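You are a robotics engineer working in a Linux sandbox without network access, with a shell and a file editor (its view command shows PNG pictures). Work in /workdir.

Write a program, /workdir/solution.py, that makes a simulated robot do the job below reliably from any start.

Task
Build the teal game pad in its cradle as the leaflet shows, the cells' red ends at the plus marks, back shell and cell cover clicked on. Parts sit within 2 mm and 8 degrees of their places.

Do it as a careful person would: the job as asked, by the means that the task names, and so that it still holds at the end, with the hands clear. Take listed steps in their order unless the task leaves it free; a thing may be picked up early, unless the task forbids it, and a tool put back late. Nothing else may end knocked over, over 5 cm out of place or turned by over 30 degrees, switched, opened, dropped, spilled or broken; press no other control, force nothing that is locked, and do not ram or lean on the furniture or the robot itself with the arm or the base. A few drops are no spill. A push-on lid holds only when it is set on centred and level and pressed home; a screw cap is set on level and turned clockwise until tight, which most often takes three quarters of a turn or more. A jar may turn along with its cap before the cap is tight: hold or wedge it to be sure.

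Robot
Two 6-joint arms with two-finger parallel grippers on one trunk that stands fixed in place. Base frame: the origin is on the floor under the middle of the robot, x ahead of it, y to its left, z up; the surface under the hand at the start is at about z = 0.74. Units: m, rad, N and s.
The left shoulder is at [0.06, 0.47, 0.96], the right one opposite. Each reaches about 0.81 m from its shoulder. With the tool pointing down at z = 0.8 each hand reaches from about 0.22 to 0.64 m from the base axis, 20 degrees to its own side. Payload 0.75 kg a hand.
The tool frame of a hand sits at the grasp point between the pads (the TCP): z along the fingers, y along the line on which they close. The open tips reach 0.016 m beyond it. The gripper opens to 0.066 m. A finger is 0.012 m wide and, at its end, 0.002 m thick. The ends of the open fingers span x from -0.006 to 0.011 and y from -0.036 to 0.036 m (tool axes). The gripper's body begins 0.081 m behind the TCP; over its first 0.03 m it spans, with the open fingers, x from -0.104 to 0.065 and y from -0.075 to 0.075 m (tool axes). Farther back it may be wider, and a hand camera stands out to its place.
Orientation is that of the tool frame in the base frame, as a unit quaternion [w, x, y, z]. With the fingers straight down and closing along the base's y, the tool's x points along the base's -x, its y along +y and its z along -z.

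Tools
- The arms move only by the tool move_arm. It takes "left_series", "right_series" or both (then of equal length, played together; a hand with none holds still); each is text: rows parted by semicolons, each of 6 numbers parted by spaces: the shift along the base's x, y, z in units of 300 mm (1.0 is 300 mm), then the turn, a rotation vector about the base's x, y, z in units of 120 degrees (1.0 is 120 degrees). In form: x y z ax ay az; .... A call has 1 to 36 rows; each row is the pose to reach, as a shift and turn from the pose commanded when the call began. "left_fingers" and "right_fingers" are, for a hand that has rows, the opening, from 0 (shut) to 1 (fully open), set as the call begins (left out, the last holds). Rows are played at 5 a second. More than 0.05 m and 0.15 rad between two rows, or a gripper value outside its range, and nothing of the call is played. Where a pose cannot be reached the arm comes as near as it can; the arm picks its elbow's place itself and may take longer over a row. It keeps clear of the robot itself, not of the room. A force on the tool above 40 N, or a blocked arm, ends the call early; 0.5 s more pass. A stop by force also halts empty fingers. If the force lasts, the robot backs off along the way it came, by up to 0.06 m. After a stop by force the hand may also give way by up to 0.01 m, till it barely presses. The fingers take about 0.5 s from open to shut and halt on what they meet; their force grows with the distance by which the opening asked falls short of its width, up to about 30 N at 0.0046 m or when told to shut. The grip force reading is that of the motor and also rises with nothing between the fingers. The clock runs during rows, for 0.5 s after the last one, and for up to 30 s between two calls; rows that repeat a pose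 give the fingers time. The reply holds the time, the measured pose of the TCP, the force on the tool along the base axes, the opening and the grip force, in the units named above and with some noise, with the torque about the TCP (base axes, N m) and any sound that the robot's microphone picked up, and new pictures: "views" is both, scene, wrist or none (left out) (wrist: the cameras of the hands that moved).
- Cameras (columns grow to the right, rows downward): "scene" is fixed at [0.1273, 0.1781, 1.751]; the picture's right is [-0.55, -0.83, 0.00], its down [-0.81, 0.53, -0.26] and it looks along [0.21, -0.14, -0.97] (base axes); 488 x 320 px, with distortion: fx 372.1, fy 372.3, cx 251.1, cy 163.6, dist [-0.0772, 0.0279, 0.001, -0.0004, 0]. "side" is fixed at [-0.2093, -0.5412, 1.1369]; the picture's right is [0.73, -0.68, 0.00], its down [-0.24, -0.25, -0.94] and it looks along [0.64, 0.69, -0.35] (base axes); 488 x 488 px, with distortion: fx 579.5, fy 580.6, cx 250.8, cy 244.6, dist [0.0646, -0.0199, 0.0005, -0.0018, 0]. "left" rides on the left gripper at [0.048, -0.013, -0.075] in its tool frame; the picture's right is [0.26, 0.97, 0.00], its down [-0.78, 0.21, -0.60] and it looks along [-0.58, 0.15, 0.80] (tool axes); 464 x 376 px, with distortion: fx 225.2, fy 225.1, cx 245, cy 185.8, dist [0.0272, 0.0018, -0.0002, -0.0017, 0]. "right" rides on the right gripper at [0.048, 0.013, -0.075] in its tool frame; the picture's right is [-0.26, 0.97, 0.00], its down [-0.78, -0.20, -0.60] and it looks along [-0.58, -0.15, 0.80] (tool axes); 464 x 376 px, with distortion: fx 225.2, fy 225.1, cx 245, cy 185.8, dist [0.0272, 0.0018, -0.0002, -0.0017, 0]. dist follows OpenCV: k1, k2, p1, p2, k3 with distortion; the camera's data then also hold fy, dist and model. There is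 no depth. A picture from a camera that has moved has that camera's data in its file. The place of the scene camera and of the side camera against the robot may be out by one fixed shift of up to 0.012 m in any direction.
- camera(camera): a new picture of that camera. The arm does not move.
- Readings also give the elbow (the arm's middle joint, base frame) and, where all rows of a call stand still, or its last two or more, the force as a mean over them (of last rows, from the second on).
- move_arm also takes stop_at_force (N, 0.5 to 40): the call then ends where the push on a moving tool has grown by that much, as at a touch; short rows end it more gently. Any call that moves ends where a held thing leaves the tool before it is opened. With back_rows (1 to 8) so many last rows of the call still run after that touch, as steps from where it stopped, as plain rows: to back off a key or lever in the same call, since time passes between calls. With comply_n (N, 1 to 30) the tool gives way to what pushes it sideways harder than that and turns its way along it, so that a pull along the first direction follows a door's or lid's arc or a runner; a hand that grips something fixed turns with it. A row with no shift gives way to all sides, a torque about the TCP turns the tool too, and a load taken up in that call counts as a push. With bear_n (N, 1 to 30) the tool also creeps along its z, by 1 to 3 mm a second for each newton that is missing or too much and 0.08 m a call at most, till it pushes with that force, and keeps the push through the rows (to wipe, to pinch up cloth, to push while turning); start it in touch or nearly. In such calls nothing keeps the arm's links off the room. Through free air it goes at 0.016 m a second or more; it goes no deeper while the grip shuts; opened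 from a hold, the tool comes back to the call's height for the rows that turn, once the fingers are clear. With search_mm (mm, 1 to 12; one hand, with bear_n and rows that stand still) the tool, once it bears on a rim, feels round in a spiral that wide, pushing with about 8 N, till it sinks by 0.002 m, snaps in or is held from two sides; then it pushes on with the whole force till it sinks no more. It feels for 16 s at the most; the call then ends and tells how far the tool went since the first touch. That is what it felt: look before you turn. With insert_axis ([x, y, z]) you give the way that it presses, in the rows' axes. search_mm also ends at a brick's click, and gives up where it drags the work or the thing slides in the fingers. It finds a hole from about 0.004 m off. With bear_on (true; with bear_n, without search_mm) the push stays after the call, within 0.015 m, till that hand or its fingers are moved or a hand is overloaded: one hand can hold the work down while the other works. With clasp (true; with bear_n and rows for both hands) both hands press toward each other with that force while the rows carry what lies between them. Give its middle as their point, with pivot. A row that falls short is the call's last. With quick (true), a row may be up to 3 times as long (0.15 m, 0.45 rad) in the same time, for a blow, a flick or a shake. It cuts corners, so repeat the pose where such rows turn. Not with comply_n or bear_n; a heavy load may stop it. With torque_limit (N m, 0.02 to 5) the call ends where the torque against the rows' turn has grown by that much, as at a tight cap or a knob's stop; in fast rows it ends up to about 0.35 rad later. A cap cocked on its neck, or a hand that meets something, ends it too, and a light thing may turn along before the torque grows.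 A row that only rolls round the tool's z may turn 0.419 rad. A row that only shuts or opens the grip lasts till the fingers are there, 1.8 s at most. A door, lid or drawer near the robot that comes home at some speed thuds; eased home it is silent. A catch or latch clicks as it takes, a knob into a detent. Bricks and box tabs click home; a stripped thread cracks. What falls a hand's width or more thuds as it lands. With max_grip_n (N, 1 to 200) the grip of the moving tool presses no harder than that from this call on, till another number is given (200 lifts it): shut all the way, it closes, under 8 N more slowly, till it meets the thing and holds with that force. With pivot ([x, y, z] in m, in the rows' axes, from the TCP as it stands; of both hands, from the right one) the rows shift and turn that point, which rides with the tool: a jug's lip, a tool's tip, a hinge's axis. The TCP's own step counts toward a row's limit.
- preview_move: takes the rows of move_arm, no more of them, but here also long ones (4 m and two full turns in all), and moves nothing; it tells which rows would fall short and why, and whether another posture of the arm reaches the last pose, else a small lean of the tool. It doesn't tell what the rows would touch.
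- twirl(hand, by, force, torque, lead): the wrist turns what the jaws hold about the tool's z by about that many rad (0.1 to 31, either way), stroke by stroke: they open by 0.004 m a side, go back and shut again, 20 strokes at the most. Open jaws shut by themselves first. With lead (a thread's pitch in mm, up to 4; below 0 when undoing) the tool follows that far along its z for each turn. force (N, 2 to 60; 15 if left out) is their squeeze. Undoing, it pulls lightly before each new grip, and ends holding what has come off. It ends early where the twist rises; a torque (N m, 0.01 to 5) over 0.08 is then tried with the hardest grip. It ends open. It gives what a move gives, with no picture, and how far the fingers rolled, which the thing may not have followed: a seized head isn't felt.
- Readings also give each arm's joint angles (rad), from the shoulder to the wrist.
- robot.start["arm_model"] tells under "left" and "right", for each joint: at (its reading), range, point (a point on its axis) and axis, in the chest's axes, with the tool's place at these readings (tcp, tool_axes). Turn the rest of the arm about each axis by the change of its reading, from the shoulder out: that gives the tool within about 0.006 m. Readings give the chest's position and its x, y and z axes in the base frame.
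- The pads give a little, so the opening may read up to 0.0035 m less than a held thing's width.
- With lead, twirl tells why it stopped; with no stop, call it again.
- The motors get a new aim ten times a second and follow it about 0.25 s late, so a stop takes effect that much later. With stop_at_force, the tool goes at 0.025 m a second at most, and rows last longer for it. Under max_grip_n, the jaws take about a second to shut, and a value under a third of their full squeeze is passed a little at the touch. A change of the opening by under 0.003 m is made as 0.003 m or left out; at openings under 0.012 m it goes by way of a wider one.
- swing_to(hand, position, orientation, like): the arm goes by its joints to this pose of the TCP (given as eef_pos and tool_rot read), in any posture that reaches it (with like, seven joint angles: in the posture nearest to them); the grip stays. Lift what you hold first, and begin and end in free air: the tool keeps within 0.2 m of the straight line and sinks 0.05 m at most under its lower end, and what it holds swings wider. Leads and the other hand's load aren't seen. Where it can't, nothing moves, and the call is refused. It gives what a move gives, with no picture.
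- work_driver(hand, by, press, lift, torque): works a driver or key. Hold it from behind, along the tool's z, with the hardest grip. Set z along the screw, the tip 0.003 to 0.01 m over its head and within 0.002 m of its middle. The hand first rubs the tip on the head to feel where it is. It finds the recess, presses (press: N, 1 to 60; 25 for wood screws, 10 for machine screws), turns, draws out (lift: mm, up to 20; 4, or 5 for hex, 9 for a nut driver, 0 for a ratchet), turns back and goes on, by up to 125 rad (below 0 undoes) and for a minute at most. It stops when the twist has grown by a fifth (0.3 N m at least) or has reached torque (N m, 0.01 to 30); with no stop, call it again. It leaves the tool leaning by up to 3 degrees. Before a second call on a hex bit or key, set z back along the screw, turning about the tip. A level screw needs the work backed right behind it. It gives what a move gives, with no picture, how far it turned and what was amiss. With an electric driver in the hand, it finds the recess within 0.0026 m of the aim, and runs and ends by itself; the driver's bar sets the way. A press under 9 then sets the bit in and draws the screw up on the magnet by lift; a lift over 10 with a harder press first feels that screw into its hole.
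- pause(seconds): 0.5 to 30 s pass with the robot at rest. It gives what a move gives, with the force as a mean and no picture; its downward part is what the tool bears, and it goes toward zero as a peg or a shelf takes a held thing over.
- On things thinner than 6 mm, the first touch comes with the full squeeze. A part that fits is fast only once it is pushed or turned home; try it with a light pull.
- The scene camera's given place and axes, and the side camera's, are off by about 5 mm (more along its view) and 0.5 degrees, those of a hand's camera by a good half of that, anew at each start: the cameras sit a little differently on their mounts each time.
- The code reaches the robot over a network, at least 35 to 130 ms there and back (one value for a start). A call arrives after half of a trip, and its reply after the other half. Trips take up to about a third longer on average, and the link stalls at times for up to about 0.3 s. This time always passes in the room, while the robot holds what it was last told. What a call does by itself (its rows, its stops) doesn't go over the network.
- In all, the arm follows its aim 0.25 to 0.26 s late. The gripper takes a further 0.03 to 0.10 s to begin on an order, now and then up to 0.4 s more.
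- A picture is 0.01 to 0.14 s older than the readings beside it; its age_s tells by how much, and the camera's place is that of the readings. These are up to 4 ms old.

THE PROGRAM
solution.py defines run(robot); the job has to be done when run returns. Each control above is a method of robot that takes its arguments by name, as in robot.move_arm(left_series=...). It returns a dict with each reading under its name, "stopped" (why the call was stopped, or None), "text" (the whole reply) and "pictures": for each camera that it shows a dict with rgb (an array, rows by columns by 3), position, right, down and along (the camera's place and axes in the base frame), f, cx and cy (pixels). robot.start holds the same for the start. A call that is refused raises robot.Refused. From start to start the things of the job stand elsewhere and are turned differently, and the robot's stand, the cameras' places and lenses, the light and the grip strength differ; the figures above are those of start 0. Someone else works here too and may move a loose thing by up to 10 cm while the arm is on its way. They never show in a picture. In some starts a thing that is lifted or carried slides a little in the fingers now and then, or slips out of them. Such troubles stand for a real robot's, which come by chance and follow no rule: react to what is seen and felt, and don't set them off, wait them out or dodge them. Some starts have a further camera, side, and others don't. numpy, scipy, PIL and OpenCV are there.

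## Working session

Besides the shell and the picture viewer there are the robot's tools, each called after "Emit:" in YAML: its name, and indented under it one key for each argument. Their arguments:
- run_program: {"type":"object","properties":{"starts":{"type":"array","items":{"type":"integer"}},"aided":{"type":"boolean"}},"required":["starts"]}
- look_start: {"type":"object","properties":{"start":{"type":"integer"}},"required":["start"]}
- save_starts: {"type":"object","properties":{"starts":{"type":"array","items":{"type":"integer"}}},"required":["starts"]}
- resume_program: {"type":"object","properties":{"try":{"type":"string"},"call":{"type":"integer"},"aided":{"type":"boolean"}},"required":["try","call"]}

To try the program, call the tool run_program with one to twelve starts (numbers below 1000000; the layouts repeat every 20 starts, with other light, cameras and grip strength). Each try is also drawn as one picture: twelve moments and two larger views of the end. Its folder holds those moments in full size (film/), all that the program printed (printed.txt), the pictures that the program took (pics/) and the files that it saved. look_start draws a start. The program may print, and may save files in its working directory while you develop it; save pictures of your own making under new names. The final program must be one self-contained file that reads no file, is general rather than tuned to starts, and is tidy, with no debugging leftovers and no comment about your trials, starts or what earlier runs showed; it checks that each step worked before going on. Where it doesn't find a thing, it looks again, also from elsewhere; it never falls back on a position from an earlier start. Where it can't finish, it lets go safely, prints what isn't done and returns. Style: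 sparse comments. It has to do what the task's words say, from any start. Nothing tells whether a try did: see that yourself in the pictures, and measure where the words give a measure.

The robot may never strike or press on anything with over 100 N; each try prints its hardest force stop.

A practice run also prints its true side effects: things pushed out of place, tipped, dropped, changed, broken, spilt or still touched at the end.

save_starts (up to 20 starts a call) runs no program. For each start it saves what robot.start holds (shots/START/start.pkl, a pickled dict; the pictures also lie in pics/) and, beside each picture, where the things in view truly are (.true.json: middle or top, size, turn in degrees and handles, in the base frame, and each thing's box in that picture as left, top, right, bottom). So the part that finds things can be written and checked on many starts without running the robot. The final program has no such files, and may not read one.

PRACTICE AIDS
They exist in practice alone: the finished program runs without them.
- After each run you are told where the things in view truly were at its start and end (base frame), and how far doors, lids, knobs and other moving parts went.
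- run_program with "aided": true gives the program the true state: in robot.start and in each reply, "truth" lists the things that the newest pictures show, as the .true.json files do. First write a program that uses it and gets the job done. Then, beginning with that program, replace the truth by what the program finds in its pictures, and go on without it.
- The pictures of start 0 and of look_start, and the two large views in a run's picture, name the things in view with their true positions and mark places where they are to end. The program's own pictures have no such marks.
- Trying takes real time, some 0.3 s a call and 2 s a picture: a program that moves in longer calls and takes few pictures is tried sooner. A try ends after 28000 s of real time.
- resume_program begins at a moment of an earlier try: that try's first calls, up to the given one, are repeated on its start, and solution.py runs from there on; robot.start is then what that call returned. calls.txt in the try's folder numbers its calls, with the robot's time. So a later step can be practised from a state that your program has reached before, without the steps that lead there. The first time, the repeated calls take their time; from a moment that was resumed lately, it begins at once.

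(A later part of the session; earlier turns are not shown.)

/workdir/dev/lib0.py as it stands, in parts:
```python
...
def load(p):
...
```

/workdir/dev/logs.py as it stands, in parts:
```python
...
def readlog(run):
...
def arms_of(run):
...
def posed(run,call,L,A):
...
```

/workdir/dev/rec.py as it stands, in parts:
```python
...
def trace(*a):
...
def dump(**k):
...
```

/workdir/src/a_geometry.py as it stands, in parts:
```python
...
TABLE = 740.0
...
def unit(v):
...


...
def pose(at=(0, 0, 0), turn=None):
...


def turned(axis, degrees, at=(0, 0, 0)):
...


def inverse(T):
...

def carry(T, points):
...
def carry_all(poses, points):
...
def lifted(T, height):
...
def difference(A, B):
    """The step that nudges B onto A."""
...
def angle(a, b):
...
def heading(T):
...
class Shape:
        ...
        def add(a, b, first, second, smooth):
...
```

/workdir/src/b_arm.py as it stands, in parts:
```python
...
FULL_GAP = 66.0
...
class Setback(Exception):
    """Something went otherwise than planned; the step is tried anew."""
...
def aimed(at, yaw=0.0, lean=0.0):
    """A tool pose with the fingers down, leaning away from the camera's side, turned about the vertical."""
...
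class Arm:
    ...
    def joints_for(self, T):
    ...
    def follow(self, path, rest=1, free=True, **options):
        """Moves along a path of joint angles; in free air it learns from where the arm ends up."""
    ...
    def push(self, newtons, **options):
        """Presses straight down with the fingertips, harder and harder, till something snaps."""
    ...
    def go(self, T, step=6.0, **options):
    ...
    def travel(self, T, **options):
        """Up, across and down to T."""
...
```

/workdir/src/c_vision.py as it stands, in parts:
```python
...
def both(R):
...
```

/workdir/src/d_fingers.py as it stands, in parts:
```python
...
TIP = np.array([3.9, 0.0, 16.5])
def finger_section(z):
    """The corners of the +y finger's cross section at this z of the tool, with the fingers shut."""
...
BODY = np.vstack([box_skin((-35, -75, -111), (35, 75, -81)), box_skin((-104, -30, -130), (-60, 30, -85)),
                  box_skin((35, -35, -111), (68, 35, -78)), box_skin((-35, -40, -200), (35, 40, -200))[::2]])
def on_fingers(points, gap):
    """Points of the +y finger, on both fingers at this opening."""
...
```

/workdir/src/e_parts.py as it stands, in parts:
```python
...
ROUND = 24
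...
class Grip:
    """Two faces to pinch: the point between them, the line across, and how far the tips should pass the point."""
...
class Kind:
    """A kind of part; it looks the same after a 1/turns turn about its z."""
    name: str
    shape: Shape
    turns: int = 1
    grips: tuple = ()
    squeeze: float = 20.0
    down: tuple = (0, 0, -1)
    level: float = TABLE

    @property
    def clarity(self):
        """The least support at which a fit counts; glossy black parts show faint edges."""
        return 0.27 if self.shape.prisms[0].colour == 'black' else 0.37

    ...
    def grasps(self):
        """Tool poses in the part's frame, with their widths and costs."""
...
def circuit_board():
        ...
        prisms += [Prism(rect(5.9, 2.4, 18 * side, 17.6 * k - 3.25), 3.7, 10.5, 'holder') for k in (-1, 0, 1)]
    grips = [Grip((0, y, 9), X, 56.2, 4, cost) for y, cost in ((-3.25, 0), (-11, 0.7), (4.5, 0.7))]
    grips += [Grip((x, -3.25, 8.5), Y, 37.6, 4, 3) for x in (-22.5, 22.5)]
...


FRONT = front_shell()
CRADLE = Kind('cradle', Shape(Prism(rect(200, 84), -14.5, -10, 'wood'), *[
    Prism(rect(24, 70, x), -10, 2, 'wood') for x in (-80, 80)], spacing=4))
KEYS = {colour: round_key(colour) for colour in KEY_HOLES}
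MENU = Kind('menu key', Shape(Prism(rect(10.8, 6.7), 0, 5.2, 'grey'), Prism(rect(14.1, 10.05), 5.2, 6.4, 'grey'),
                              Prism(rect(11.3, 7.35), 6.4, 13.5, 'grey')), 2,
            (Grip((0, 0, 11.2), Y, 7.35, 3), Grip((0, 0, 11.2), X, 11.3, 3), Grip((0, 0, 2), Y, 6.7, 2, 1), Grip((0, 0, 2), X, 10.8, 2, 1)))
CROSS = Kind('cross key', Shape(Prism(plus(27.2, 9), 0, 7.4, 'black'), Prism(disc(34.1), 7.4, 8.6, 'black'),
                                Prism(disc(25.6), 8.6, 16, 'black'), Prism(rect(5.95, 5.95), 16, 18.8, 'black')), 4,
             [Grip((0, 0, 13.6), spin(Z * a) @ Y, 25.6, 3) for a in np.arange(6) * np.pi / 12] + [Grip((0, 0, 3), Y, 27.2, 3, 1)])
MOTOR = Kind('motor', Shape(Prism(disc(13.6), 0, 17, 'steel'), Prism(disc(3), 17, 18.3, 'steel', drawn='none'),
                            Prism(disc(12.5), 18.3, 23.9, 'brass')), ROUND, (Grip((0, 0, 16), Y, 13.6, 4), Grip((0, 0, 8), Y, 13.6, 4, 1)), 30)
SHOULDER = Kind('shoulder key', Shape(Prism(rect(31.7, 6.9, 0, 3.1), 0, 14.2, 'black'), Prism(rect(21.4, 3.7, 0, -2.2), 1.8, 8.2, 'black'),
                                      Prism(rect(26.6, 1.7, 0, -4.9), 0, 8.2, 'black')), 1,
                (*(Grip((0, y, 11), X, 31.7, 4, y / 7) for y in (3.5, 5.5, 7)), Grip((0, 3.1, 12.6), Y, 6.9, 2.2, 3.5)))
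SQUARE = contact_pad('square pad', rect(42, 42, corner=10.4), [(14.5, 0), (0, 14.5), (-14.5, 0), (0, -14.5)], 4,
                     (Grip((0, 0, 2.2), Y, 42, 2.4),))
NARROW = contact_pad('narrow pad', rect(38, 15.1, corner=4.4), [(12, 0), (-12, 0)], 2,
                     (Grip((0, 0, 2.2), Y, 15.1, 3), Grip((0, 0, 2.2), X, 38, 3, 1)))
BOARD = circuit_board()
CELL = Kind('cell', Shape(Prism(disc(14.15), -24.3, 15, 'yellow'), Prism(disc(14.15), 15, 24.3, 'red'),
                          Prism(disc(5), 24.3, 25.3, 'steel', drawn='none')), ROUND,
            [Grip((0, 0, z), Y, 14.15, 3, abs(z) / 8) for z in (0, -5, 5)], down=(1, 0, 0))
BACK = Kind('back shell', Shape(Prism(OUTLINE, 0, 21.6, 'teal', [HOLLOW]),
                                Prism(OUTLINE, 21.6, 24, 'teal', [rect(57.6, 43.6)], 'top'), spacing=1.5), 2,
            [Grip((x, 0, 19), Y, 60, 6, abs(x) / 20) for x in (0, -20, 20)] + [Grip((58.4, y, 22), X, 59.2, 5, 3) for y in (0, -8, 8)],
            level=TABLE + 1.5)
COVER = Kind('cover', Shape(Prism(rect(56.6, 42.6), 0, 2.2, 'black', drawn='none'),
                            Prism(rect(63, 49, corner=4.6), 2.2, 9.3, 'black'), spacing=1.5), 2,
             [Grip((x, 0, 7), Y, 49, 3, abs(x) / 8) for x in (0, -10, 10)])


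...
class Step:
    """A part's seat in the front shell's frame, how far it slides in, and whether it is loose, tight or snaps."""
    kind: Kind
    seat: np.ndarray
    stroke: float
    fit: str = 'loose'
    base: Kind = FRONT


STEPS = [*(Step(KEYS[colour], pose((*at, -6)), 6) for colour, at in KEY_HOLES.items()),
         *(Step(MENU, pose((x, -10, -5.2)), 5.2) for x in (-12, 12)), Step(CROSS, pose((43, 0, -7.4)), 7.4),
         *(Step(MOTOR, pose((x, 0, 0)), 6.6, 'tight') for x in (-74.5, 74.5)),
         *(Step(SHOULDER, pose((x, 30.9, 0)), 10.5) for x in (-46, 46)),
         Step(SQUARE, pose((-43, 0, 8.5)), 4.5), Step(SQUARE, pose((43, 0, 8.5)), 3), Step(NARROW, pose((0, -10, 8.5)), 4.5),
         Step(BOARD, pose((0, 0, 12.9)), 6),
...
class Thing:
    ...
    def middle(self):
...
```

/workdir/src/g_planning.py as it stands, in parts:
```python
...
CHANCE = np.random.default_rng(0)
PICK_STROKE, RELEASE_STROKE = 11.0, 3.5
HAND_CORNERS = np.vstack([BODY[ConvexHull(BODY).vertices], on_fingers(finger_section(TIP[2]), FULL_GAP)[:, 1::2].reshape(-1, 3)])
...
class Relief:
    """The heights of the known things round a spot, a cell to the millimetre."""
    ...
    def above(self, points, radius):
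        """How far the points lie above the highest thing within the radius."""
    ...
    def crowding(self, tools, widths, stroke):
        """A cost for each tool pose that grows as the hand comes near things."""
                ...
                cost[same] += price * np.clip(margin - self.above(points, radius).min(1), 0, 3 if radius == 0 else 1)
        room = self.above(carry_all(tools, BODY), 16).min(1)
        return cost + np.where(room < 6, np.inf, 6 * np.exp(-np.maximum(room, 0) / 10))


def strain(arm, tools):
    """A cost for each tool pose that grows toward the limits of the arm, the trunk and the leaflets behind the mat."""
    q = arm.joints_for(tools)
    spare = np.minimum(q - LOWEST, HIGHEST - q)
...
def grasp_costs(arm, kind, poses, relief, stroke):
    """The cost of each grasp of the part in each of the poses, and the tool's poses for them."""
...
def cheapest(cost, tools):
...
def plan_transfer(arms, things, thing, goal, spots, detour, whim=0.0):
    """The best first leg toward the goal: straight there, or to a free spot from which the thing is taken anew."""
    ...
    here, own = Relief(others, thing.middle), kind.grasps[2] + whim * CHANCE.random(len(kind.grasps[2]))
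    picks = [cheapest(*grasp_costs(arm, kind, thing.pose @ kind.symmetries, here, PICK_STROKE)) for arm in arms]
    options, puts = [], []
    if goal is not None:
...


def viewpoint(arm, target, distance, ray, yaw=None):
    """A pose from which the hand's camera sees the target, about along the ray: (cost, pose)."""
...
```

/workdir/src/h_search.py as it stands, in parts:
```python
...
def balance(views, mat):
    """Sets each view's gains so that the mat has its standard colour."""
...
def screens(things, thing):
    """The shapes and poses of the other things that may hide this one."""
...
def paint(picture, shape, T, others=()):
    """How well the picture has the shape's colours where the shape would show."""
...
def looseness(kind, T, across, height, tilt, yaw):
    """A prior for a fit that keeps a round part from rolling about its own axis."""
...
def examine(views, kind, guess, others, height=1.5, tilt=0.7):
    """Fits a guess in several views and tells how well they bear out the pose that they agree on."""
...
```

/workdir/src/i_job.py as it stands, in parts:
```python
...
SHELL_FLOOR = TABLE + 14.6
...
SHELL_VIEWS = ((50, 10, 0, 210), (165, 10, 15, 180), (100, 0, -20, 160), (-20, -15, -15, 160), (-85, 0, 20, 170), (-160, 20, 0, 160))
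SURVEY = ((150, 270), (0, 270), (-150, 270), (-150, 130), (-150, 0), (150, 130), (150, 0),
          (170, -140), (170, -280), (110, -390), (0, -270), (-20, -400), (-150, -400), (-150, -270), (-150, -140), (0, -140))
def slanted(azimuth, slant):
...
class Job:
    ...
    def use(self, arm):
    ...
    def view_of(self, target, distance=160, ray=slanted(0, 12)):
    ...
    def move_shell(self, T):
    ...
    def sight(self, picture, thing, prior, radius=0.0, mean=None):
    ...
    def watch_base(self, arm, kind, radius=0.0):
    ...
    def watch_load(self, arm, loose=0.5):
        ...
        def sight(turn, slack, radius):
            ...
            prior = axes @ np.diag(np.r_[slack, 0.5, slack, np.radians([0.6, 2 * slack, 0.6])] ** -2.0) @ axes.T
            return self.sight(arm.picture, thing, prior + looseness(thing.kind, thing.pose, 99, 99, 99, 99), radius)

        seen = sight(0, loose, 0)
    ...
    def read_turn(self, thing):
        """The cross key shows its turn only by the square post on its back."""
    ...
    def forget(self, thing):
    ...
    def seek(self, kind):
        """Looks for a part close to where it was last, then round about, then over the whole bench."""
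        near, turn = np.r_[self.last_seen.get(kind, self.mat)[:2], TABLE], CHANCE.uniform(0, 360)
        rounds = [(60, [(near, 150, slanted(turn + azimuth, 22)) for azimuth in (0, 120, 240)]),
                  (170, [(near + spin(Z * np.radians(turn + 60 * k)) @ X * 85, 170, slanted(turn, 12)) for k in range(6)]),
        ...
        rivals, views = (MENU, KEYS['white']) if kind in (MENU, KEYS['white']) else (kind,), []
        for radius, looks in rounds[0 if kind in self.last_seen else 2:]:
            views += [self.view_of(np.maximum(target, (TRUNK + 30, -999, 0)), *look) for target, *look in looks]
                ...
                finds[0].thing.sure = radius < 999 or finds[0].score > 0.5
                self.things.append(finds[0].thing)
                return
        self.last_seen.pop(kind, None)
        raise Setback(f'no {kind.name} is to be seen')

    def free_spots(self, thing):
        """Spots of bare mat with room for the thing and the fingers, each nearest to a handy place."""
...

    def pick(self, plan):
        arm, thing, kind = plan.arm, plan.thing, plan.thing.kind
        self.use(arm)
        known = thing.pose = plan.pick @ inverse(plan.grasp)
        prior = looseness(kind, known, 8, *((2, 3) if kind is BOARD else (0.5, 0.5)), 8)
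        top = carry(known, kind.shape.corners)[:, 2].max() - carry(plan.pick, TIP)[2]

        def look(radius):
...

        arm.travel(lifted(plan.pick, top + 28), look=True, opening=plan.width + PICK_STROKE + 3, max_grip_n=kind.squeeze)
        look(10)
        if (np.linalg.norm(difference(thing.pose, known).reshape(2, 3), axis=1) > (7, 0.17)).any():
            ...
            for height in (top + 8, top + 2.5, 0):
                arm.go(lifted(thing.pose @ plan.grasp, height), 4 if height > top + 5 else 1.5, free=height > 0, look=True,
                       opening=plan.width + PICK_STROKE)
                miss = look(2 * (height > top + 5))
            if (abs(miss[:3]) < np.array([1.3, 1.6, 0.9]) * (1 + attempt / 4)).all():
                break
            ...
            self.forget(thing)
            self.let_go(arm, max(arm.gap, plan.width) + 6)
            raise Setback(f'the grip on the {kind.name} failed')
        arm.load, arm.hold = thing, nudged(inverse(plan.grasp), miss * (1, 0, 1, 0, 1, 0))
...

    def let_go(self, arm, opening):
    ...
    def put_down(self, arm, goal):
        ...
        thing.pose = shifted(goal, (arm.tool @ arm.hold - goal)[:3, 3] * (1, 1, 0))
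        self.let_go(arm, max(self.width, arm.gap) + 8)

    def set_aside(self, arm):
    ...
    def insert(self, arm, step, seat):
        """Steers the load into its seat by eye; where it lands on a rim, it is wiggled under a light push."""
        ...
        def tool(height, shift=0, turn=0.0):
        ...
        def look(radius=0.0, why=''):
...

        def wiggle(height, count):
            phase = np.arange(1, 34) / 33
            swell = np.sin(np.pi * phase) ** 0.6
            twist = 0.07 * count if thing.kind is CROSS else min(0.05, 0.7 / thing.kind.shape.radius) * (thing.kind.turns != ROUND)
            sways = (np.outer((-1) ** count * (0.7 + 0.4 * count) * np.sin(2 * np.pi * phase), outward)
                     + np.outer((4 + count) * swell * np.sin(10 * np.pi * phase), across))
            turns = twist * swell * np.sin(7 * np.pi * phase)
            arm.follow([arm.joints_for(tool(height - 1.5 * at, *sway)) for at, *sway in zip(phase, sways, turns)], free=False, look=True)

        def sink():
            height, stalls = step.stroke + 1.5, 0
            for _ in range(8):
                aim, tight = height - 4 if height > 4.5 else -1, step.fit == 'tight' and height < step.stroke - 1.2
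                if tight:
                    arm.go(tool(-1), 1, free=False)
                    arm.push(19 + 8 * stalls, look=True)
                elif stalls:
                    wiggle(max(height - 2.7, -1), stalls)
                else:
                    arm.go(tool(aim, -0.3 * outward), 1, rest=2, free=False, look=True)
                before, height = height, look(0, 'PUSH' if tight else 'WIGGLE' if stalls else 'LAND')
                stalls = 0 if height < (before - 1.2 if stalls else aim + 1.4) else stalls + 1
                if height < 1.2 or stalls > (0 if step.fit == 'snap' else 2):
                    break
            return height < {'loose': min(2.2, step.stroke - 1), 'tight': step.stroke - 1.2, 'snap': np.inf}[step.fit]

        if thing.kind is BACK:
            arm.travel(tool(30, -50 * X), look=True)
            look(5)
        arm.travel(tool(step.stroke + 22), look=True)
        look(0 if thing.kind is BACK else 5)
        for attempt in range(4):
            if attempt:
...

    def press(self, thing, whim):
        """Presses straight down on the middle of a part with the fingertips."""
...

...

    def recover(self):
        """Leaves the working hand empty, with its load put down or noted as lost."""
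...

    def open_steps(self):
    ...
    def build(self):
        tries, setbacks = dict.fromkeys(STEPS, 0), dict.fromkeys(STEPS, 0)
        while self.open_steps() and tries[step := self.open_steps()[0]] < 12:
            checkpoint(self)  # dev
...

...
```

```bash
cd /workdir && cat > dev/t55.py <<'EOF'
exec(open('/workdir/dev/logs.py').read())
import re,time
K={k.name:k for k in [*KEYS.values(),MENU,CROSS,MOTOR,SHOULDER,SQUARE,NARROW,BOARD,CELL,BACK,COVER,FRONT,CRADLE]}
np.set_printoptions(precision=1,suppress=True,linewidth=200)
def groups(run):
    out=[]
    for l in open(f'/workdir/runs/{run}/trace.txt'):
        m=re.match(r'\[(\d+)\] +CHECK (.*?) (\d\.\d+)',l)
        if m:
            c=int(m[1])
            if out and out[-1][0]==m[2] and c-out[-1][1][-1]<=3: out[-1][1].append(c)
            else: out.append((m[2],[c]))
    return [g for g in out if len(g[1])>1]
for run in sys.argv[1:]:
    L=readlog(run);A=arms_of(run)
    sts=sorted(int(f.split('/')[-1][:-4]) for f in glob.glob(f'/workdir/runs/{run}/states/*.pkl'))
    for name,calls in groups(run):
        st=pickle.load(open(f'/workdir/runs/{run}/states/{max(s for s in sts if s<calls[0])}.pkl','rb'))
        kind=K[name];done=[s for n,T,s,*_ in st['things'] if s is not None]
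        F=st['things'][0][1]
        things=[Thing(K[n],F@loc,None,loc) for n,T,s,loc,_ in st['things'] if loc is not None]
        step=[s for i,s in enumerate(STEPS) if s.kind is kind and i not in done][0]
        base=[t for t in things if t.kind is step.base][0]
        views=[]
        for c in calls:
            v=posed(run,c,L,A);views.append(v)
        balance(views,st['mat'])
        for v in views:
            s=[l for l in L if l['what']=='sight' and l['call']==v.call and l['kind']==base.kind.name][-1]
            v.pose=base.pose@inverse(s['pose'])@s['camera']
        goal=F@step.seat;th=Thing(kind,goal);t0=time.time()
        print(run,name,calls,'rays',[np.round(unit(th.middle-v.pose[:3,3])[:2],2) for v in views])
        for rise in (0,step.stroke/2,step.stroke):
            f=examine(views,kind,lifted(goal,rise),screens(things,th),3,5)
            print('   ',rise,round(f.score,2),both(F[:3,:3]).T@difference(f.thing.pose,goal)*[1,1,1,57,57,57],[round(s.support,2) for s in f.sightings],[round(paint(v,kind,f.thing.pose,screens(things,th)),2) for v in views])
        print('   t',round(time.time()-t0,1))
EOF
python dev/t55.py 021_start44 021_start45 021_start313 021_start304 021_start302 2>&1 | sed 's/np.float64//g; s/array//g' | cut -c1-170
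```

```text
021_start44 board [527, 528, 529] rays [([-0.1,  0.1]), ([-0. , -0.1]), ([-0.1,  0.3])]
Traceback (most recent call last):
  File "/workdir/dev/t55.py", line 35, in <module>
    print('   ',rise,round(f.score,2),both(F[:3,:3]).T@difference(f.thing.pose,goal)*[1,1,1,57,57,57],[round(s.support,2) for s in f.sightings],[round(paint(v,kind,f.thin
                                                                                                                                                       ~~~~~^^^^^^^^^^^^^^
  File "/workdir/src/h_search.py", line 88, in paint
    points, normals, numbers = (a[:600] for a in shape.skin)
                                                 ^^^^^^^^^^
AttributeError: 'Kind' object has no attribute 'skin'
```

```bash
cd /workdir && sed -i 's/paint(v,kind,f/paint(v,kind.shape,f/' dev/t55.py && python dev/t55.py 021_start44 021_start45 021_start313 021_start304 021_start302 2>&1 | sed 's/np.float64//g; s/array//g; s/  */ /g' | cut -c1-170
```

```text
021_start44 board [527, 528, 529] rays [([-0.1, 0.1]), ([-0. , -0.1]), ([-0.1, 0.3])]
 0 0.7 [-1.7 0. 2.3 8.5 0.5 -1. ] [(0.74), (0.78), (0.71)] [(0.87), (0.89), (0.92)]
 3.0 0.7 [-1.7 0. 2.3 8.5 0.5 -1. ] [(0.74), (0.78), (0.71)] [(0.87), (0.89), (0.92)]
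 6 0.7 [-1.7 0. 2.3 8.4 0.5 -1. ] [(0.74), (0.78), (0.71)] [(0.87), (0.89), (0.92)]
 t 0.6
021_start44 cell [556, 557, 558] rays [([ 0.1, -0.3]), ([ 0.1, -0.2]), ([-0.2, 0.2])]
 0 0.81 [-0.2 -2.3 6.1 0. 0.3 0.6] [(0.81), (0.81), (0.91)] [(0.9), (0.95), (0.99)]
 4.0 0.79 [-0.6 -2.3 7. 0. -0.1 0.6] [(0.75), (0.81), (0.92)] [(0.88), (0.93), (0.95)]
 8 0.79 [-0.5 -2.3 7. 0. 0.3 0.6] [(0.75), (0.81), (0.91)] [(0.89), (0.94), (0.95)]
 t 0.3
021_start44 back shell [641, 642, 643] rays [([-0.1, -0. ]), ([ 0. , -0.2]), ([-0.2, 0.2])]
 0 0.81 [1.9 2. 0.8 5.7 0.9 0.5] [(0.82), (0.8), (0.86)] [(0.97), (0.99), (0.99)]
 1.5 0.81 [1.9 2. 0.8 5.7 0.9 0.4] [(0.82), (0.8), (0.86)] [(0.97), (0.99), (0.99)]
 3 0.82 [2. 2. 0.7 5.6 1. 0.4] [(0.76), (0.79), (0.86)] [(0.97), (0.99), (0.99)]
 t 0.5
021_start45 shoulder key [344, 345, 346] rays [([-0.2, -0.1]), ([-0.1, -0.3]), ([0. , 0.1])]
 0 0.61 [-1.1 -0.7 4.7 -8.1 0. 0.4] [(0.62), (0.63), (0.68)] [(0.99), (0.96), (0.84)]
 5.25 0.6 [-1.3 -0.5 6.7 -7.8 0.1 0.4] [(0.66), (0.62), (0.7)] [(0.98), (0.96), (0.82)]
 10.5 0.59 [-1.4 -0.4 7.7 -7.6 0.1 0.4] [(0.66), (0.62), (0.69)] [(0.98), (0.96), (0.81)]
 t 0.3
021_start313 shoulder key [156, 157] rays [([-0.1, -0.1]), ([-0. , -0.3])]
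 0 0.02 [-1. 4.5 -0. 16.8 -1.1 0.4] [(0.47), (0.41)] [(0.01), (0.01)]
 5.25 0.05 [-1. 3.9 7.7 5.7 0.9 0.4] [(0.43), (0.53)] [(0.05), (0.01)]
 10.5 0.02 [ -1.6 -1.4 10.1 -10.5 -4.5 -0.9] [(0.28), (0.3)] [(0.01), (0.01)]
 t 0.2
021_start304 shoulder key [132, 133] rays [([-0.2, -0.1]), ([-0. , -0.3])]
 0 0.72 [ 0.1 -1.1 -0.7 -6.7 1.2 0.2] [(0.71), (0.74)] [(0.99), (0.94)]
 5.25 0.64 [-0.1 -0.9 1.8 -6.1 1.5 0.1] [(0.68), (0.75)] [(0.99), (0.94)]
 10.5 0.37 [-2.2 1.9 11.7 2.7 0.3 0. ] [(0.68), (0.69)] [(0.91), (0.77)]
 t 0.2
021_start304 back shell [273, 274, 275] rays [([-0.1, -0.1]), ([ 0. , -0.2]), ([-0.2, 0.2])]
 0 0.73 [-0. -0.6 4.1 -1.2 0.2 0. ] [(0.72), (0.83), (0.74)] [(0.98), (0.99), (0.96)]
 1.5 0.74 [-0.6 -0.4 4.3 -0.4 0.1 0.1] [(0.84), (0.83), (0.74)] [(0.95), (0.99), (0.95)]
 3 0.74 [-0.6 -0.4 4.3 -0.4 0.1 0.1] [(0.84), (0.83), (0.74)] [(0.96), (0.99), (0.95)]
 t 0.4
021_start302 cell [207, 208] rays [([0.1, 0.3]), ([-0.2, -0.2])]
 0 0.76 [-0.8 0.4 5.8 0. 1.1 -0.9] [(0.81), (0.81)] [(0.94), (0.88)]
 4.0 0.76 [-0.7 0.3 5.9 0. 0.8 -1. ] [(0.8), (0.81)] [(0.94), (0.89)]
 8 0.76 [-0.7 0.3 6.1 0. 0.6 -1. ] [(0.79), (0.81)] [(0.94), (0.88)]
 t 0.2
```

```bash
cd /workdir && cat > dev/t56.py <<'EOF'
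exec(open('/workdir/dev/logs.py').read())
np.set_printoptions(precision=2,suppress=True,linewidth=200)
A=arms_of('021_start43')
for c in ((370,-50),(450,40),(535,140),(535,-55)):
  for d in ((0,57),(31,-46)):
    t=np.r_[np.add(c,d),763.]
    for side,a in A.items():
        a.mat=np.array(c,float);a.q=a.joints_for(aimed(t+Z*40,0,15));o=[]
        for az,sl in ((90,36),(-90,36),(0,40),(180,25)):
            cost,T=viewpoint(a,t,125,slanted(az,sl));eye=(T@a.mount)[:3,3];r=unit(t-eye)
            o.append(f'{cost:.1f}:({r[0]:.2f},{r[1]:.2f}) d{np.linalg.norm(t-eye):.0f} dq{abs(a.joints_for(T)-a.q).max():.1f}')
        print(t[:2],side[0],' | '.join(o))
EOF
python dev/t56.py
```

```text
[370.   7.] l 1.5:(-0.03,0.41) d144 dq1.2 | 1.0:(-0.00,-0.59) d150 dq2.1 | 0.6:(0.66,0.10) d155 dq0.1 | 1.0:(-0.46,-0.04) d163 dq1.0
[370.   7.] r 0.9:(-0.00,0.59) d146 dq2.1 | 1.8:(0.18,-0.47) d151 dq1.4 | 0.5:(0.66,-0.10) d150 dq0.1 | 0.9:(-0.30,0.04) d148 dq0.9
[401. -96.] l 5.5:(0.31,0.15) d160 dq1.6 | 1.4:(-0.01,-0.61) d168 dq2.5 | 1.0:(0.63,-0.07) d171 dq0.9 | 2.3:(-0.37,-0.28) d164 dq1.4
[401. -96.] r 1.0:(-0.00,0.59) d146 dq2.2 | 0.8:(0.00,-0.59) d146 dq1.3 | 0.5:(0.66,-0.10) d150 dq0.1 | 0.8:(-0.46,0.04) d158 dq0.9
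[450.  97.] l 1.1:(-0.01,0.50) d147 dq1.3 | 1.0:(-0.00,-0.59) d150 dq2.2 | 0.6:(0.66,0.10) d155 dq0.1 | 1.0:(-0.30,-0.04) d153 dq0.8
[450.  97.] r 1.7:(-0.01,0.61) d163 dq2.5 | 6.6:(0.29,-0.06) d156 dq1.5 | 1.1:(0.63,0.07) d168 dq0.7 | 3.2:(-0.20,0.22) d148 dq1.7
[481.  -6.] l 3.8:(0.35,0.34) d163 dq1.6 | 1.4:(-0.04,-0.64) d162 dq2.3 | 0.9:(0.66,-0.09) d164 dq0.8 | 1.9:(-0.25,-0.14) d152 dq1.6
[481.  -6.] r 1.2:(0.01,0.56) d153 dq2.3 | 3.3:(0.14,-0.28) d147 dq1.4 | 0.8:(0.65,0.13) d150 dq0.5 | 1.6:(-0.27,0.14) d148 dq1.2
[535. 197.] l 1.1:(-0.01,0.50) d147 dq1.3 | 1.0:(-0.00,-0.59) d150 dq2.1 | 0.6:(0.58,0.10) d150 dq0.1 | 1.1:(-0.35,0.04) d152 dq1.7
[535. 197.] r 6.1:(0.32,0.86) d222 dq1.9 | 28.4:(0.88,0.28) d232 dq0.8 | 6.0:(0.88,0.28) d232 dq0.8 | 24.5:(0.32,0.86) d222 dq1.9
[566.  94.] l 2.9:(0.21,0.44) d163 dq1.9 | 1.4:(-0.01,-0.61) d168 dq2.7 | 0.8:(0.66,0.10) d155 dq0.3 | 2.2:(-0.25,-0.14) d152 dq1.6
[566.  94.] r 4.2:(0.34,0.75) d189 dq1.8 | 19.8:(0.88,-0.02) d209 dq0.7 | 3.0:(0.78,0.28) d193 dq0.9 | 19.9:(0.34,0.75) d189 dq1.8
[535.   2.] l 4.8:(0.33,0.25) d161 dq1.5 | 1.5:(-0.01,-0.61) d168 dq2.6 | 1.0:(0.63,-0.07) d171 dq0.9 | 2.9:(-0.20,-0.22) d153 dq1.6
[535.   2.] r 1.4:(0.06,0.55) d161 dq2.5 | 4.8:(0.33,-0.25) d158 dq1.5 | 1.0:(0.63,0.07) d168 dq0.9 | 2.9:(-0.20,0.22) d148 dq1.6
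[ 566. -101.] l 21.7:(0.92,0.04) d235 dq0.8 | 4.4:(0.34,-0.75) d195 dq1.8 | 3.1:(0.78,-0.28) d196 dq0.8 | 20.0:(0.34,-0.75) d195 dq1.8
[ 566. -101.] r 1.3:(0.01,0.56) d153 dq2.3 | 2.5:(0.21,-0.44) d159 dq1.9 | 0.7:(0.66,-0.10) d150 dq0.3 | 1.9:(-0.25,0.14) d148 dq1.6
```

```bash
cd /workdir && cp -r src src_021 && python - <<'EOF'
import re
def sub(path, old, new, count=1):
    s=open(path).read()
    assert s.count(old)>=1, (path, old[:60])
    assert count!=1 or s.count(old)==1, ('many', old[:60])
    open(path,'w').write(s.replace(old,new))
E='src/e_parts.py'
sub(E,"    squeeze: float = 20.0\n","    squeeze: float = 30.0\n")
sub(E,"Grip((0, 0, 8), Y, 13.6, 4, 1)), 30)","Grip((0, 0, 8), Y, 13.6, 4, 1)))")
sub(E,"(*(Grip((0, y, 11), X, 31.7, 4, y / 7) for y in (3.5, 5.5, 7)), Grip((0, 3.1, 12.6), Y, 6.9, 2.2, 3.5)))",
      "(*(Grip((0, y, 11), X, 31.7, 3.5, y - 3.3) for y in (3.3, 4.4, 5.5)), Grip((0, 3.1, 12.4), Y, 6.9, 2.6, 3.5)))")
sub(E,"for y, cost in ((-3.25, 0), (-11, 0.7), (4.5, 0.7))]","for y, cost in ((-3.25, 0.3), (-11, 1.5), (3, 0), (9, 0.3))]")
sub(E,"            level=TABLE + 1.5)","            20, level=TABLE + 1.5)")
sub(E,"for x in (0, -10, 10)])\n","for x in (0, -10, 10)], 20)\n")
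sub(E,'''    """A part's seat in the front shell's frame, how far it slides in, and whether it is loose, tight or snaps."""''',
      '''    """A part's seat in the front shell's frame, how far it slides in, and whether it is loose, tight or snaps.

    It is steered by its base, and may be let go as far above the seat as the slack says."""''')
sub(E,"    base: Kind = FRONT\n","    base: Kind = FRONT\n    slack: float = 0.0\n")
sub(E,"Step(SHOULDER, pose((x, 30.9, 0)), 10.5)","Step(SHOULDER, pose((x, 30.9, 0)), 10.5, slack=3)")
sub(E,"Step(KEYS[colour], pose((*at, -6)), 6)","Step(KEYS[colour], pose((*at, -6)), 6, slack=0.7)")

G='src/g_planning.py'
sub(G,"PICK_STROKE, RELEASE_STROKE = 11.0, 3.5","PICK_STROKE, RELEASE_STROKE = 11.0, 3.5")
sub(G,'''        room = self.above(carry_all(tools, BODY), 16).min(1)
        return cost + np.where(room < 6, np.inf, 6 * np.exp(-np.maximum(room, 0) / 10))
''','''        room = self.above(carry_all(tools, BODY), 16).min(1)
        return cost + np.where(room < 6, np.inf, 6 * np.exp(-np.maximum(room, 0) / 10))

    def stroke(self, tool, width):
        """How far the fingers have room to open."""
        return min((11, 9, 7, 5.5, 4), key=lambda stroke: self.crowding(tool[None], np.array([width]), stroke)[0] + 25 / stroke)
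''')
sub(G,'''    picks = [cheapest(*grasp_costs(arm, kind, thing.pose @ kind.symmetries, here, PICK_STROKE)) for arm in arms]
''','''    for stroke in (PICK_STROKE, PICK_STROKE / 2):
        picks = [cheapest(*grasp_costs(arm, kind, thing.pose @ kind.symmetries, here, stroke)) for arm in arms]
        if min((own + first).min() for first, _ in picks) < 12:
            break
''')

J='src/i_job.py'
sub(J,"SURVEY = (","CHECK_VIEWS = ((180, 27), (0, 38), (90, 36), (-90, 36))\nSURVEY = (")
sub(J,'''            return self.sight(arm.picture, thing, prior + looseness(thing.kind, thing.pose, 99, 99, 99, 99), radius)
''','''            ray = np.r_[unit(thing.middle - arm.picture.pose[:3, 3]), 0, 0, 0]
            prior += looseness(thing.kind, thing.pose, 99, 99, 99, 99) + 40 * (not radius) * np.outer(ray, ray)
            return self.sight(arm.picture, thing, prior, radius)
''')
sub(J,'''        near, turn = np.r_[self.last_seen.get(kind, self.mat)[:2], TABLE], CHANCE.uniform(0, 360)
''','''        last, turn = self.last_seen.pop(kind, None), CHANCE.uniform(0, 360)
        near = np.r_[self.mat if last is None else last[:2], TABLE]
''')
sub(J,"rounds[0 if kind in self.last_seen else 2:]","rounds[2 * (last is None):]")
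sub(J,'''                self.things.append(finds[0].thing)
                return
        self.last_seen.pop(kind, None)
''','''                self.things.append(finds[0].thing)
                return finds[0].thing
''')
sub(J,'''        arm.travel(lifted(plan.pick, top + 28), look=True, opening=plan.width + PICK_STROKE + 3, max_grip_n=kind.squeeze)
''','''        opening = self.room(thing, plan.pick, plan.width)
        arm.travel(lifted(plan.pick, top + 28), look=True, opening=opening + 3, max_grip_n=kind.squeeze)
''')
sub(J,'''                arm.go(lifted(thing.pose @ plan.grasp, height), 4 if height > top + 5 else 1.5, free=height > 0, look=True,
                       opening=plan.width + PICK_STROKE)
''','''                arm.go(lifted(thing.pose @ plan.grasp, height), 4 if height > top + 5 else 1.5, free=height > 0, look=True, opening=opening)
''')
sub(J,"(abs(miss[:3]) < np.array([1.3, 1.6, 0.9]) * (1 + attempt / 4)).all()","(abs(miss[:3]) < np.array([1.2 + kind.shape.radius / 40, 2, 1.1]) * (1 + attempt / 4)).all()")
sub(J,'''            self.let_go(arm, max(arm.gap, plan.width) + 6)
''','''            self.let_go(arm, max(arm.gap + 6, opening))
''')
sub(J,'''    def pick(self, plan):
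''','''    def room(self, thing, tool, width):
        """The opening for which the fingers have room beside the thing."""
        return width + Relief([other for other in self.things if other is not thing], thing.middle).stroke(tool, width)

    def pick(self, plan):
''')
sub(J,"        self.let_go(arm, max(self.width, arm.gap) + 8)\n","        self.let_go(arm, self.room(thing, arm.tool, max(self.width, arm.gap)))\n")
s=open(J).read()
a=s.index("        def wiggle(height, count):"); b=s.index("        if thing.kind is BACK:\n            arm.travel")
s=s[:a]+'''        def wiggle(height, count):
            phase = np.arange(1, 32) / 31
            swell = np.sin(np.pi * phase) ** 0.6
            twist = 0.07 * count if thing.kind is CROSS else min(0.05, 0.7 / thing.kind.shape.radius) * (thing.kind.turns != ROUND)
            sways = (np.outer((-1) ** count * (0.7 + 0.4 * count) * np.sin(2 * np.pi * phase), outward)
                     + np.outer((4 + count) * swell * np.sin(10 * np.pi * phase), across))
            turns = twist * swell * np.sin(7 * np.pi * phase)
            tools = [tool(height - at, *sway) for at, *sway in zip(phase, sways, turns)] + [tool(height - drop) for drop in (1.5, 2, 2.5)]
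            arm.follow(list(arm.joints_for(np.array(tools))), free=False, look=True)

        def sink():
            height, stalls, entered = step.stroke + 1.5, 0, step.stroke - 0.9 if step.fit == 'tight' else 0.45 * step.stroke
            for _ in range(8):
                aim = height - 4 if height > step.slack + 4.5 else step.slack - 1
                if stalls:
                    wiggle(max(height - 2.7, step.slack - 1), stalls)
                else:
                    arm.go(tool(aim, -0.3 * outward), 1, rest=2, free=False, look=True)
                before, height = height, look(0, 'WIGGLE' if stalls else 'LAND')
                stalls = 0 if height < (before - 1.2 if stalls else aim + 1.4) else stalls + 1
                if height < entered or stalls > (0 if step.fit == 'snap' else 2):
                    break
            if step.fit == 'tight' and height < step.stroke + 0.8:
                for newtons in (19, 27, 35):
                    arm.go(tool(-1), 1, free=False)
                    arm.push(newtons, look=True)
                    height = look(0, 'PUSH')
                    if not 1.2 < height < entered:
                        break
            return step.fit == 'snap' or height < max(entered, 0.6 * step.stroke)

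'''+s[b:]
a=s.index("    def press(self, thing, whim):"); b=s.index("    def recover(self):")
s=s[:a]+'''    def press(self, thing, newtons, whim):
        """Presses straight down on the middle of a part with the fingertips."""
        kind, anyhow = thing.kind, range(0, 360, 15)
        top = np.r_[thing.middle[:2], carry(thing.pose, kind.shape.corners)[:, 2].max() + 2.5]
        yaws, opening = {BACK: ((90, 270), FULL_GAP), CELL: ((0, 180), 4), COVER: (anyhow, 28), SQUARE: (anyhow, 16),
                         NARROW: ((90, 270), 16), SHOULDER: ((90, 270), 4)}.get(kind, (anyhow, 3))
        top[:2] += 2.3 * thing.pose[:2, 1] * (kind is SHOULDER)
        tools = np.array([aimed(top, heading(self.front.pose) + yaw, lean) @ turned(X, side) @ pose(-TIP)
                          for yaw in yaws for lean in range(-40, 41, 4) for side in ((-20, -10, 0, 10, 20) if opening < 5 else (0,))])
        costs = np.array([strain(arm, tools) + strain(arm, lifted(tools, 40)) + 30 * tools[:, 2, 2] + (arm is not self.busy) for arm in self.arms])
        which, k = np.unravel_index((costs + whim * CHANCE.random(costs.shape)).argmin(), costs.shape)
        arm, local = self.arms[which], inverse(self.front.pose) @ tools[k]
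        dip = top[2] - carry(tools[k], on_fingers(finger_section(TIP[2]), opening))[..., 2].min()
        self.use(arm)
        arm.travel(lifted(tools[k], dip + 25), look=True, opening=opening)
        self.watch_base(arm, {CELL: BOARD, BACK: BACK, COVER: BACK}.get(kind, FRONT), 4)
        for height in (10, 4, -1.5):
            arm.go(lifted(self.front.pose @ local, height + dip * (kind is not CELL)), 1.5 + height / 4 * (height > 0), free=height > 0)
        trace(' PRESS', kind.name, arm.side, angle(tools[k][:3, 2], -Z), dip)  # dev
        with contextlib.suppress(Setback):
            arm.push(newtons)
        arm.travel(lifted(tools[k], dip + 30), look=True)

    def inspect(self, thing, step, seat):
        """Measures a part against its base from several sides; tells how far it is off its seat, in units of what may pass."""
        kind, cameras = thing.kind, {}
        limits = np.r_[1.6, 1.6, 1.5, np.radians([11 if kind is SHOULDER else 6, 6, 6])]
        thing.pose, thing.local = self.front.pose @ seat, seat
        for count in range(len(CHECK_VIEWS) + 1):
            view = self.view_of(thing.middle, 125, slanted(*CHECK_VIEWS[count - 1])) if count else self.busy.picture
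            self.watch_base(view.arm, step.base, 4)
            cameras[view] = inverse(self.front.pose) @ view.pose
            if count not in (2, 4):
                continue
            for view, camera in cameras.items():
                view.pose = self.front.pose @ camera
            balance(list(cameras), self.mat)
            find = max((examine(list(cameras), kind, lifted(thing.pose, rise * step.stroke), screens(self.things, thing), 3, 5)
                        for rise in (0, 0.5, 1)), key=lambda find: find.score)
            error = both(self.front.pose[:3, :3]).T @ difference(*(T @ pose(kind.shape.middle) for T in (find.thing.pose, thing.pose)))
            trace(' CHECK', kind.name, find.score, error * [1, 1, 1, 57, 57, 57], [round(float(s.support), 2) for s in find.sightings])  # dev
            dump(what='check', kind=kind.name, error=error, score=find.score, cameras=list(cameras.values()))  # dev
            if find.score > 0.45 and (np.delete(abs(error / limits), [2] * (step.fit == 'snap')) < 0.75).all():
                break
        if find.score < 0.3:
            self.forget(thing)
            raise Setback(f'the {kind.name} is not in its seat')
        thing.pose, thing.local = find.thing.pose, inverse(self.front.pose) @ find.thing.pose
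        return error / limits

    def secure(self, thing, step, seat, snaps):
        """Checks the part in its seat, and presses it home where it lies true but high, or has not clicked."""
        for attempt in range(4):
            if attempt == 0 or step.fit != 'snap':
                error = self.inspect(thing, step, seat)
            if self.snaps > snaps if step.fit == 'snap' else (abs(error) < 1).all():
                thing.step, thing.local = step, seat
                return self.move_shell(self.front.pose)
            entered = 1.5 * error[2] < step.stroke + {'loose': -1, 'tight': 0, 'snap': 2.5}[step.fit]
            if attempt == (1 if step.fit == 'loose' else 3) or thing.kind is BOARD or not entered or abs(np.delete(error, 2)).max() > 1.4:
                break
            self.press(thing, 11 if step.fit == 'loose' else 35, 3 * attempt)
        thing.local = None
        raise Setback(f'the {thing.kind.name} does not sit right')

    @property
    def snaps(self):
        return sum(arm.snaps for arm in self.arms)

    def place(self, plan, step):
        arm, thing, snaps = plan.arm, plan.thing, self.snaps
        seat = lifted(inverse(self.front.pose) @ plan.put @ inverse(plan.grasp), -step.slack)
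        self.insert(arm, step, seat)
        self.let_go(arm, self.room(thing, arm.tool, plan.width))
        self.secure(thing, step, seat, snaps)

    def advance(self, step, tries):
        """Takes a part one leg nearer to its seat."""
        loose = [thing for thing in self.things if thing.kind is step.kind and thing.local is None]
        goal = self.front.pose @ step.seat
        if not loose or step.kind in self.last_seen:
            thing = self.seek(step.kind)
            seat = min(step.seat @ step.kind.symmetries, key=lambda seat: np.linalg.norm(difference(self.front.pose @ seat, thing.pose)[3:]))
            if (abs(difference(self.front.pose @ seat, thing.pose)) < (3, 3, step.stroke + 3, 0.3, 0.3, 0.3)).all():
                self.secure(thing, step, seat, self.snaps)
            return
        loose = [thing for thing in loose if (abs(carry(inverse(self.front.pose), thing.middle)) < (95, 45, 99)).all()] or loose
        if step.kind is CROSS and loose[0].sure and loose[0].pose[2, 2] > 0.9:
            self.read_turn(loose[0])
        plan = min((plan_transfer(self.arms, self.things, thing, lifted(goal, step.slack), lambda: self.free_spots(thing), 3 + tries, 0.5 * tries)
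                    for thing in loose), key=lambda plan: plan.cost + 3 * (not plan.thing.sure))
        trace('STEP', step.kind.name, plan.arm.side, plan.cost, 'seat' if plan.seats else 'relay', 'lean', angle(plan.pick[:3, 2], -Z), angle(plan.put[:3, 2], -Z), plan.thing.middle, 'width', plan.width, plan.thing.sure, 'at', carry(plan.grasp, TIP))  # dev
        if not plan.thing.sure:
            self.forget(plan.thing)
        elif not np.isfinite(plan.cost):
            self.forget(plan.thing)
            raise Setback(f'the {step.kind.name} cannot be reached')
        elif not self.pick(plan):
            return
        elif plan.seats:
            self.place(plan, step)
        else:
            self.put_down(plan.arm, plan.put @ inverse(plan.grasp))

'''+s[b:]
open(J,'w').write(s)
EOF
cat dev/t52.py
```

```text
exec(open('/workdir/dev/logs.py').read())
import time
for run,c in (('020_start307',91),('020_start409',49),('020_start42',274),('020_start104',161)):
    A=arms_of(run);arms=list(A.values())
    fs=sorted(glob.glob(f'/workdir/runs/{run}/states/*.pkl'),key=lambda f:abs(int(f.split('/')[-1][:-4])-c))
    st=pickle.load(open(fs[0],'rb'))
    K={k.name:k for k in [*KEYS.values(),MENU,CROSS,MOTOR,SHOULDER,SQUARE,NARROW,BOARD,CELL,BACK,COVER,FRONT,CRADLE]}
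    things=[Thing(K[n],T,None if s is None else STEPS[s],*L) for n,T,s,*L in st['things']]
    for step in STEPS[9:11]:
        for t in things:
            if t.kind is SHOULDER and t.local is None:
                t0=time.time();p=plan_transfer(arms,things,t,things[0].pose@step.seat,lambda:[np.array([310.,0]),np.array([350.,150])],3)
                print(run,p.arm.side,round(p.cost,1),p.seats,p.width,carry(p.grasp,TIP).round(1),round(angle(p.pick[:3,2],-Z)),round(angle(p.put[:3,2],-Z)),round(time.time()-t0,1))
```

```bash
cd /workdir && cat > dev/ed.py <<'EOF'
def sub(path, old, new):
    path='/workdir/src/'+[f for f in __import__('os').listdir('/workdir/src') if f.startswith(path)][0]
    s=open(path).read()
    assert s.count(old)==1, (path, s.count(old), old[:70])
    open(path,'w').write(s.replace(old,new))
def between(path, start, end, new):
    path='/workdir/src/'+[f for f in __import__('os').listdir('/workdir/src') if f.startswith(path)][0]
    s=open(path).read()
    assert s.count(start)==1, (path, s.count(start), start[:70])
    a=s.index(start); b=s.index(end,a+1)
    open(path,'w').write(s[:a]+new+s[b:])
EOF
python - <<'EOF'
exec(open('/workdir/dev/ed.py').read())
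sub('e',"10.5, slack=3)","10.5, slack=2.3)")
sub('i',"        top[:2] += 2.3 * thing.pose[:2, 1] * (kind is SHOULDER)\n","")
sub('i','''                before, height = height, look(0, 'WIGGLE' if stalls else 'LAND')
                stalls = 0 if height < (before - 1.2 if stalls else aim + 1.4) else stalls + 1
                if height < entered or stalls > (0 if step.fit == 'snap' else 2):
                    break
''','''                before, height = height, look(0, 'WIGGLE' if stalls else 'LAND')
                stalls = 0 if height < (before - 1.2 if stalls else aim + 1.4) else stalls + 1
                enough = entered if stalls or step.fit == 'tight' else step.slack + 1.2
                if height < enough or stalls > (0 if step.fit == 'snap' else 2):
                    break
''')
sub('i',"        thing.pose, thing.local = self.front.pose @ seat, seat\n        for count","        thing.pose, thing.local, thing.sure = self.front.pose @ seat, seat, False\n        for count")
sub('i',"        thing.pose, thing.local = find.thing.pose, inverse(self.front.pose) @ find.thing.pose\n","        thing.pose, thing.local, thing.sure = find.thing.pose, inverse(self.front.pose) @ find.thing.pose, True\n")
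between('i',"    def secure(self, thing, step, seat, snaps):","    @property\n    def snaps",'''    def secure(self, thing, step, seat, snaps):
        """Checks the part in its seat, and presses it home where it lies true but high, or has not clicked."""
        for attempt in itertools.count():
            if step.fit == 'snap' and self.snaps > snaps:
                break
            error = self.inspect(thing, step, seat)
            if (abs(error) < 1).all() and (step.fit != 'snap' or attempt == 3):
                break
            entered = 1.5 * error[2] < step.stroke + {'loose': -1, 'tight': 0, 'snap': 2.5}[step.fit]
            if attempt == (1 if step.fit == 'loose' else 3) or thing.kind is BOARD or not entered or abs(np.delete(error, 2)).max() > 1.4:
                raise Setback(f'the {thing.kind.name} does not sit right')
            self.press(thing, 11 if step.fit == 'loose' else 35, 3 * attempt)
        thing.step, thing.local = step, seat
        self.move_shell(self.front.pose)

''')
sub('i',"if thing.kind is step.kind and thing.local is None]","if thing.kind is step.kind and not thing.step]")
sub('i',"        known = thing.pose = plan.pick @ inverse(plan.grasp)\n","        known = thing.pose = plan.pick @ inverse(plan.grasp)\n        thing.local = None\n")
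sub('i',"tries[step := self.open_steps()[0]] < 12","tries[step := self.open_steps()[0]] < 15")
EOF
cat > dev/t57.py <<'EOF'
exec(open('/workdir/dev/logs.py').read())
import time
K={k.name:k for k in [*KEYS.values(),MENU,CROSS,MOTOR,SHOULDER,SQUARE,NARROW,BOARD,CELL,BACK,COVER,FRONT,CRADLE]}
def state(run,c):
    A=arms_of(run);arms=list(A.values())
    fs=sorted(glob.glob(f'/workdir/runs/{run}/states/*.pkl'),key=lambda f:abs(int(f.split('/')[-1][:-4])-c))
    st=pickle.load(open(fs[0],'rb'))
    return arms,[Thing(K[n],T,None if s is None else STEPS[s],*L) for n,T,s,*L in st['things']]
if __name__=='__main__':
  for run,c,steps in (('021_start43',232,STEPS[9:11]),('021_start44',291,STEPS[9:11]),('021_start45',293,STEPS[9:11]),('021_start313',107,STEPS[9:11]),('021_start43',346,STEPS[14:15]),('021_start44',484,STEPS[14:15])):
    arms,things=state(run,c)
    for step in steps:
        t=[t for t in things if t.kind is step.kind and t.local is None][0]
        t0=time.time();p=plan_transfer(arms,things,t,lifted(things[0].pose@step.seat,step.slack),lambda:[np.array([310.,0]),np.array([350.,150])],3)
        R=Relief([o for o in things if o is not t],p.put[:3,3])
        print(run,p.arm.side,round(p.cost,1),p.seats,p.width,carry(p.grasp,TIP).round(1),round(angle(p.pick[:3,2],-Z)),round(angle(p.put[:3,2],-Z)),'stroke',R.stroke(p.put,p.width),round(time.time()-t0,1))
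EOF
python dev/t57.py
```

```text
021_start43 right 9.4 True 31.7 [ 0.   3.5 10.7] 31 30 stroke 7 0.4
021_start43 right 3.3 True 31.7 [0.  3.6 9.6] 13 12 stroke 11 0.1
021_start44 right 8.7 False 31.7 [0.  3.3 7.5] 1 0 stroke 11 1.8
021_start44 right 3.9 True 31.7 [0.  3.6 9.6] 13 12 stroke 11 0.1
021_start45 right 8.3 False 31.7 [0.  2.9 7.5] 5 6 stroke 11 1.7
021_start45 right 5.0 True 31.7 [0.  3.6 9.6] 13 12 stroke 11 0.1
021_start313 right 8.3 False 31.7 [0.  3.3 7.5] 0 0 stroke 11 1.7
021_start313 right 32.0 False 31.7 [0.  3.7 7.5] 6 6 stroke 11 1.7
021_start43 left 4.6 False 56.2 [0. 3. 5.] 10 0 stroke 11 3.2
021_start44 left 8.6 False 56.2 [0.  8.1 6.3] 21 18 stroke 11 2.8
```

```bash
cd /workdir && cat > dev/t58.py <<'EOF'
exec(open('/workdir/dev/t57.py').read().replace("__main__","x"))
import json
A=arms_of('021_start313');arms=list(A.values())
for a in arms: a.errors=np.zeros(6)
C=[]
for s in range(20):
    f=glob.glob(f'/workdir/shots/{s}/pics/*scene.true.json')+glob.glob(f'/workdir/shots/{s}/*scene.true.json')
    if not f: continue
    d=json.load(open(f[0]));d=d if isinstance(d,list) else d.get('things',d)
    for t in (d if isinstance(d,list) else [dict(name=k,**v) for k,v in d.items()]):
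        if 'cradle' in t['name']: C.append((s,np.array(t.get('middle',t.get('top'))[:2])*1000))
print([(s,tuple(c.round().astype(int).tolist())) for s,c in C])
for s,c in C:
    F=turned(Z,-90,(*c,SHELL_FLOOR));things=[Thing(FRONT,F),Thing(CRADLE,F)];o=[]
    for a in arms: a.mat=c+(0,-8)
    for step in STEPS:
        goal=lifted(F@step.seat,step.slack);R=Relief(things,goal[:3,3]);k=step.kind
        cs=[(k.grasps[2]+1.5*cheapest(*grasp_costs(a,k,goal@k.symmetries,R,RELEASE_STROKE))[0]).min() for a in arms]
        o.append(f"{min(cs):.0f}");things.append(Thing(k,F@step.seat))
    print(s,c.round(),' '.join(o))
EOF
python dev/t58.py
```

```text
[]
```

```bash
cd /workdir && ls shots | head -30 | paste -sd' '; ls shots/0 shots/0/* | head -20; head -c 500 $(ls shots/0/pics/*.true.json | head -1)
```

```text
0 1 10 11 12 13 14 15 16 17 18 19 2 3 4 5 6 7 8 9
shots/0/start.pkl

shots/0:
pics
start.pkl

shots/0/pics:
000_left.json
000_left.png
000_left.true.json
000_right.json
000_right.png
000_right.true.json
000_scene.json
000_scene.png
000_scene.true.json
000_side.json
000_side.png
000_side.true.json
{"time_s": 0.0, "things": [{"name": "orange round key", "centre": [0.489, -0.009, 0.747], "size": [0.015, 0.015, 0.015], "yaw": 137.0, "tilt": 0, "foot_top_z": [0.74, 0.755], "box": [23, 71, 43, 85]}, {"name": "purple round key", "centre": [0.346, 0.012, 0.747], "size": [0.015, 0.015, 0.015], "yaw": 150.0, "tilt": 0, "foot_top_z": [0.74, 0.755]}, {"name": "white round key", "centre": [0.447, -0.035, 0.747], "size": [0.015, 0.015, 0.015], "yaw": -100.0, "tilt": 0, "foot_top_z": [0.74, 0.755], "bo
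```

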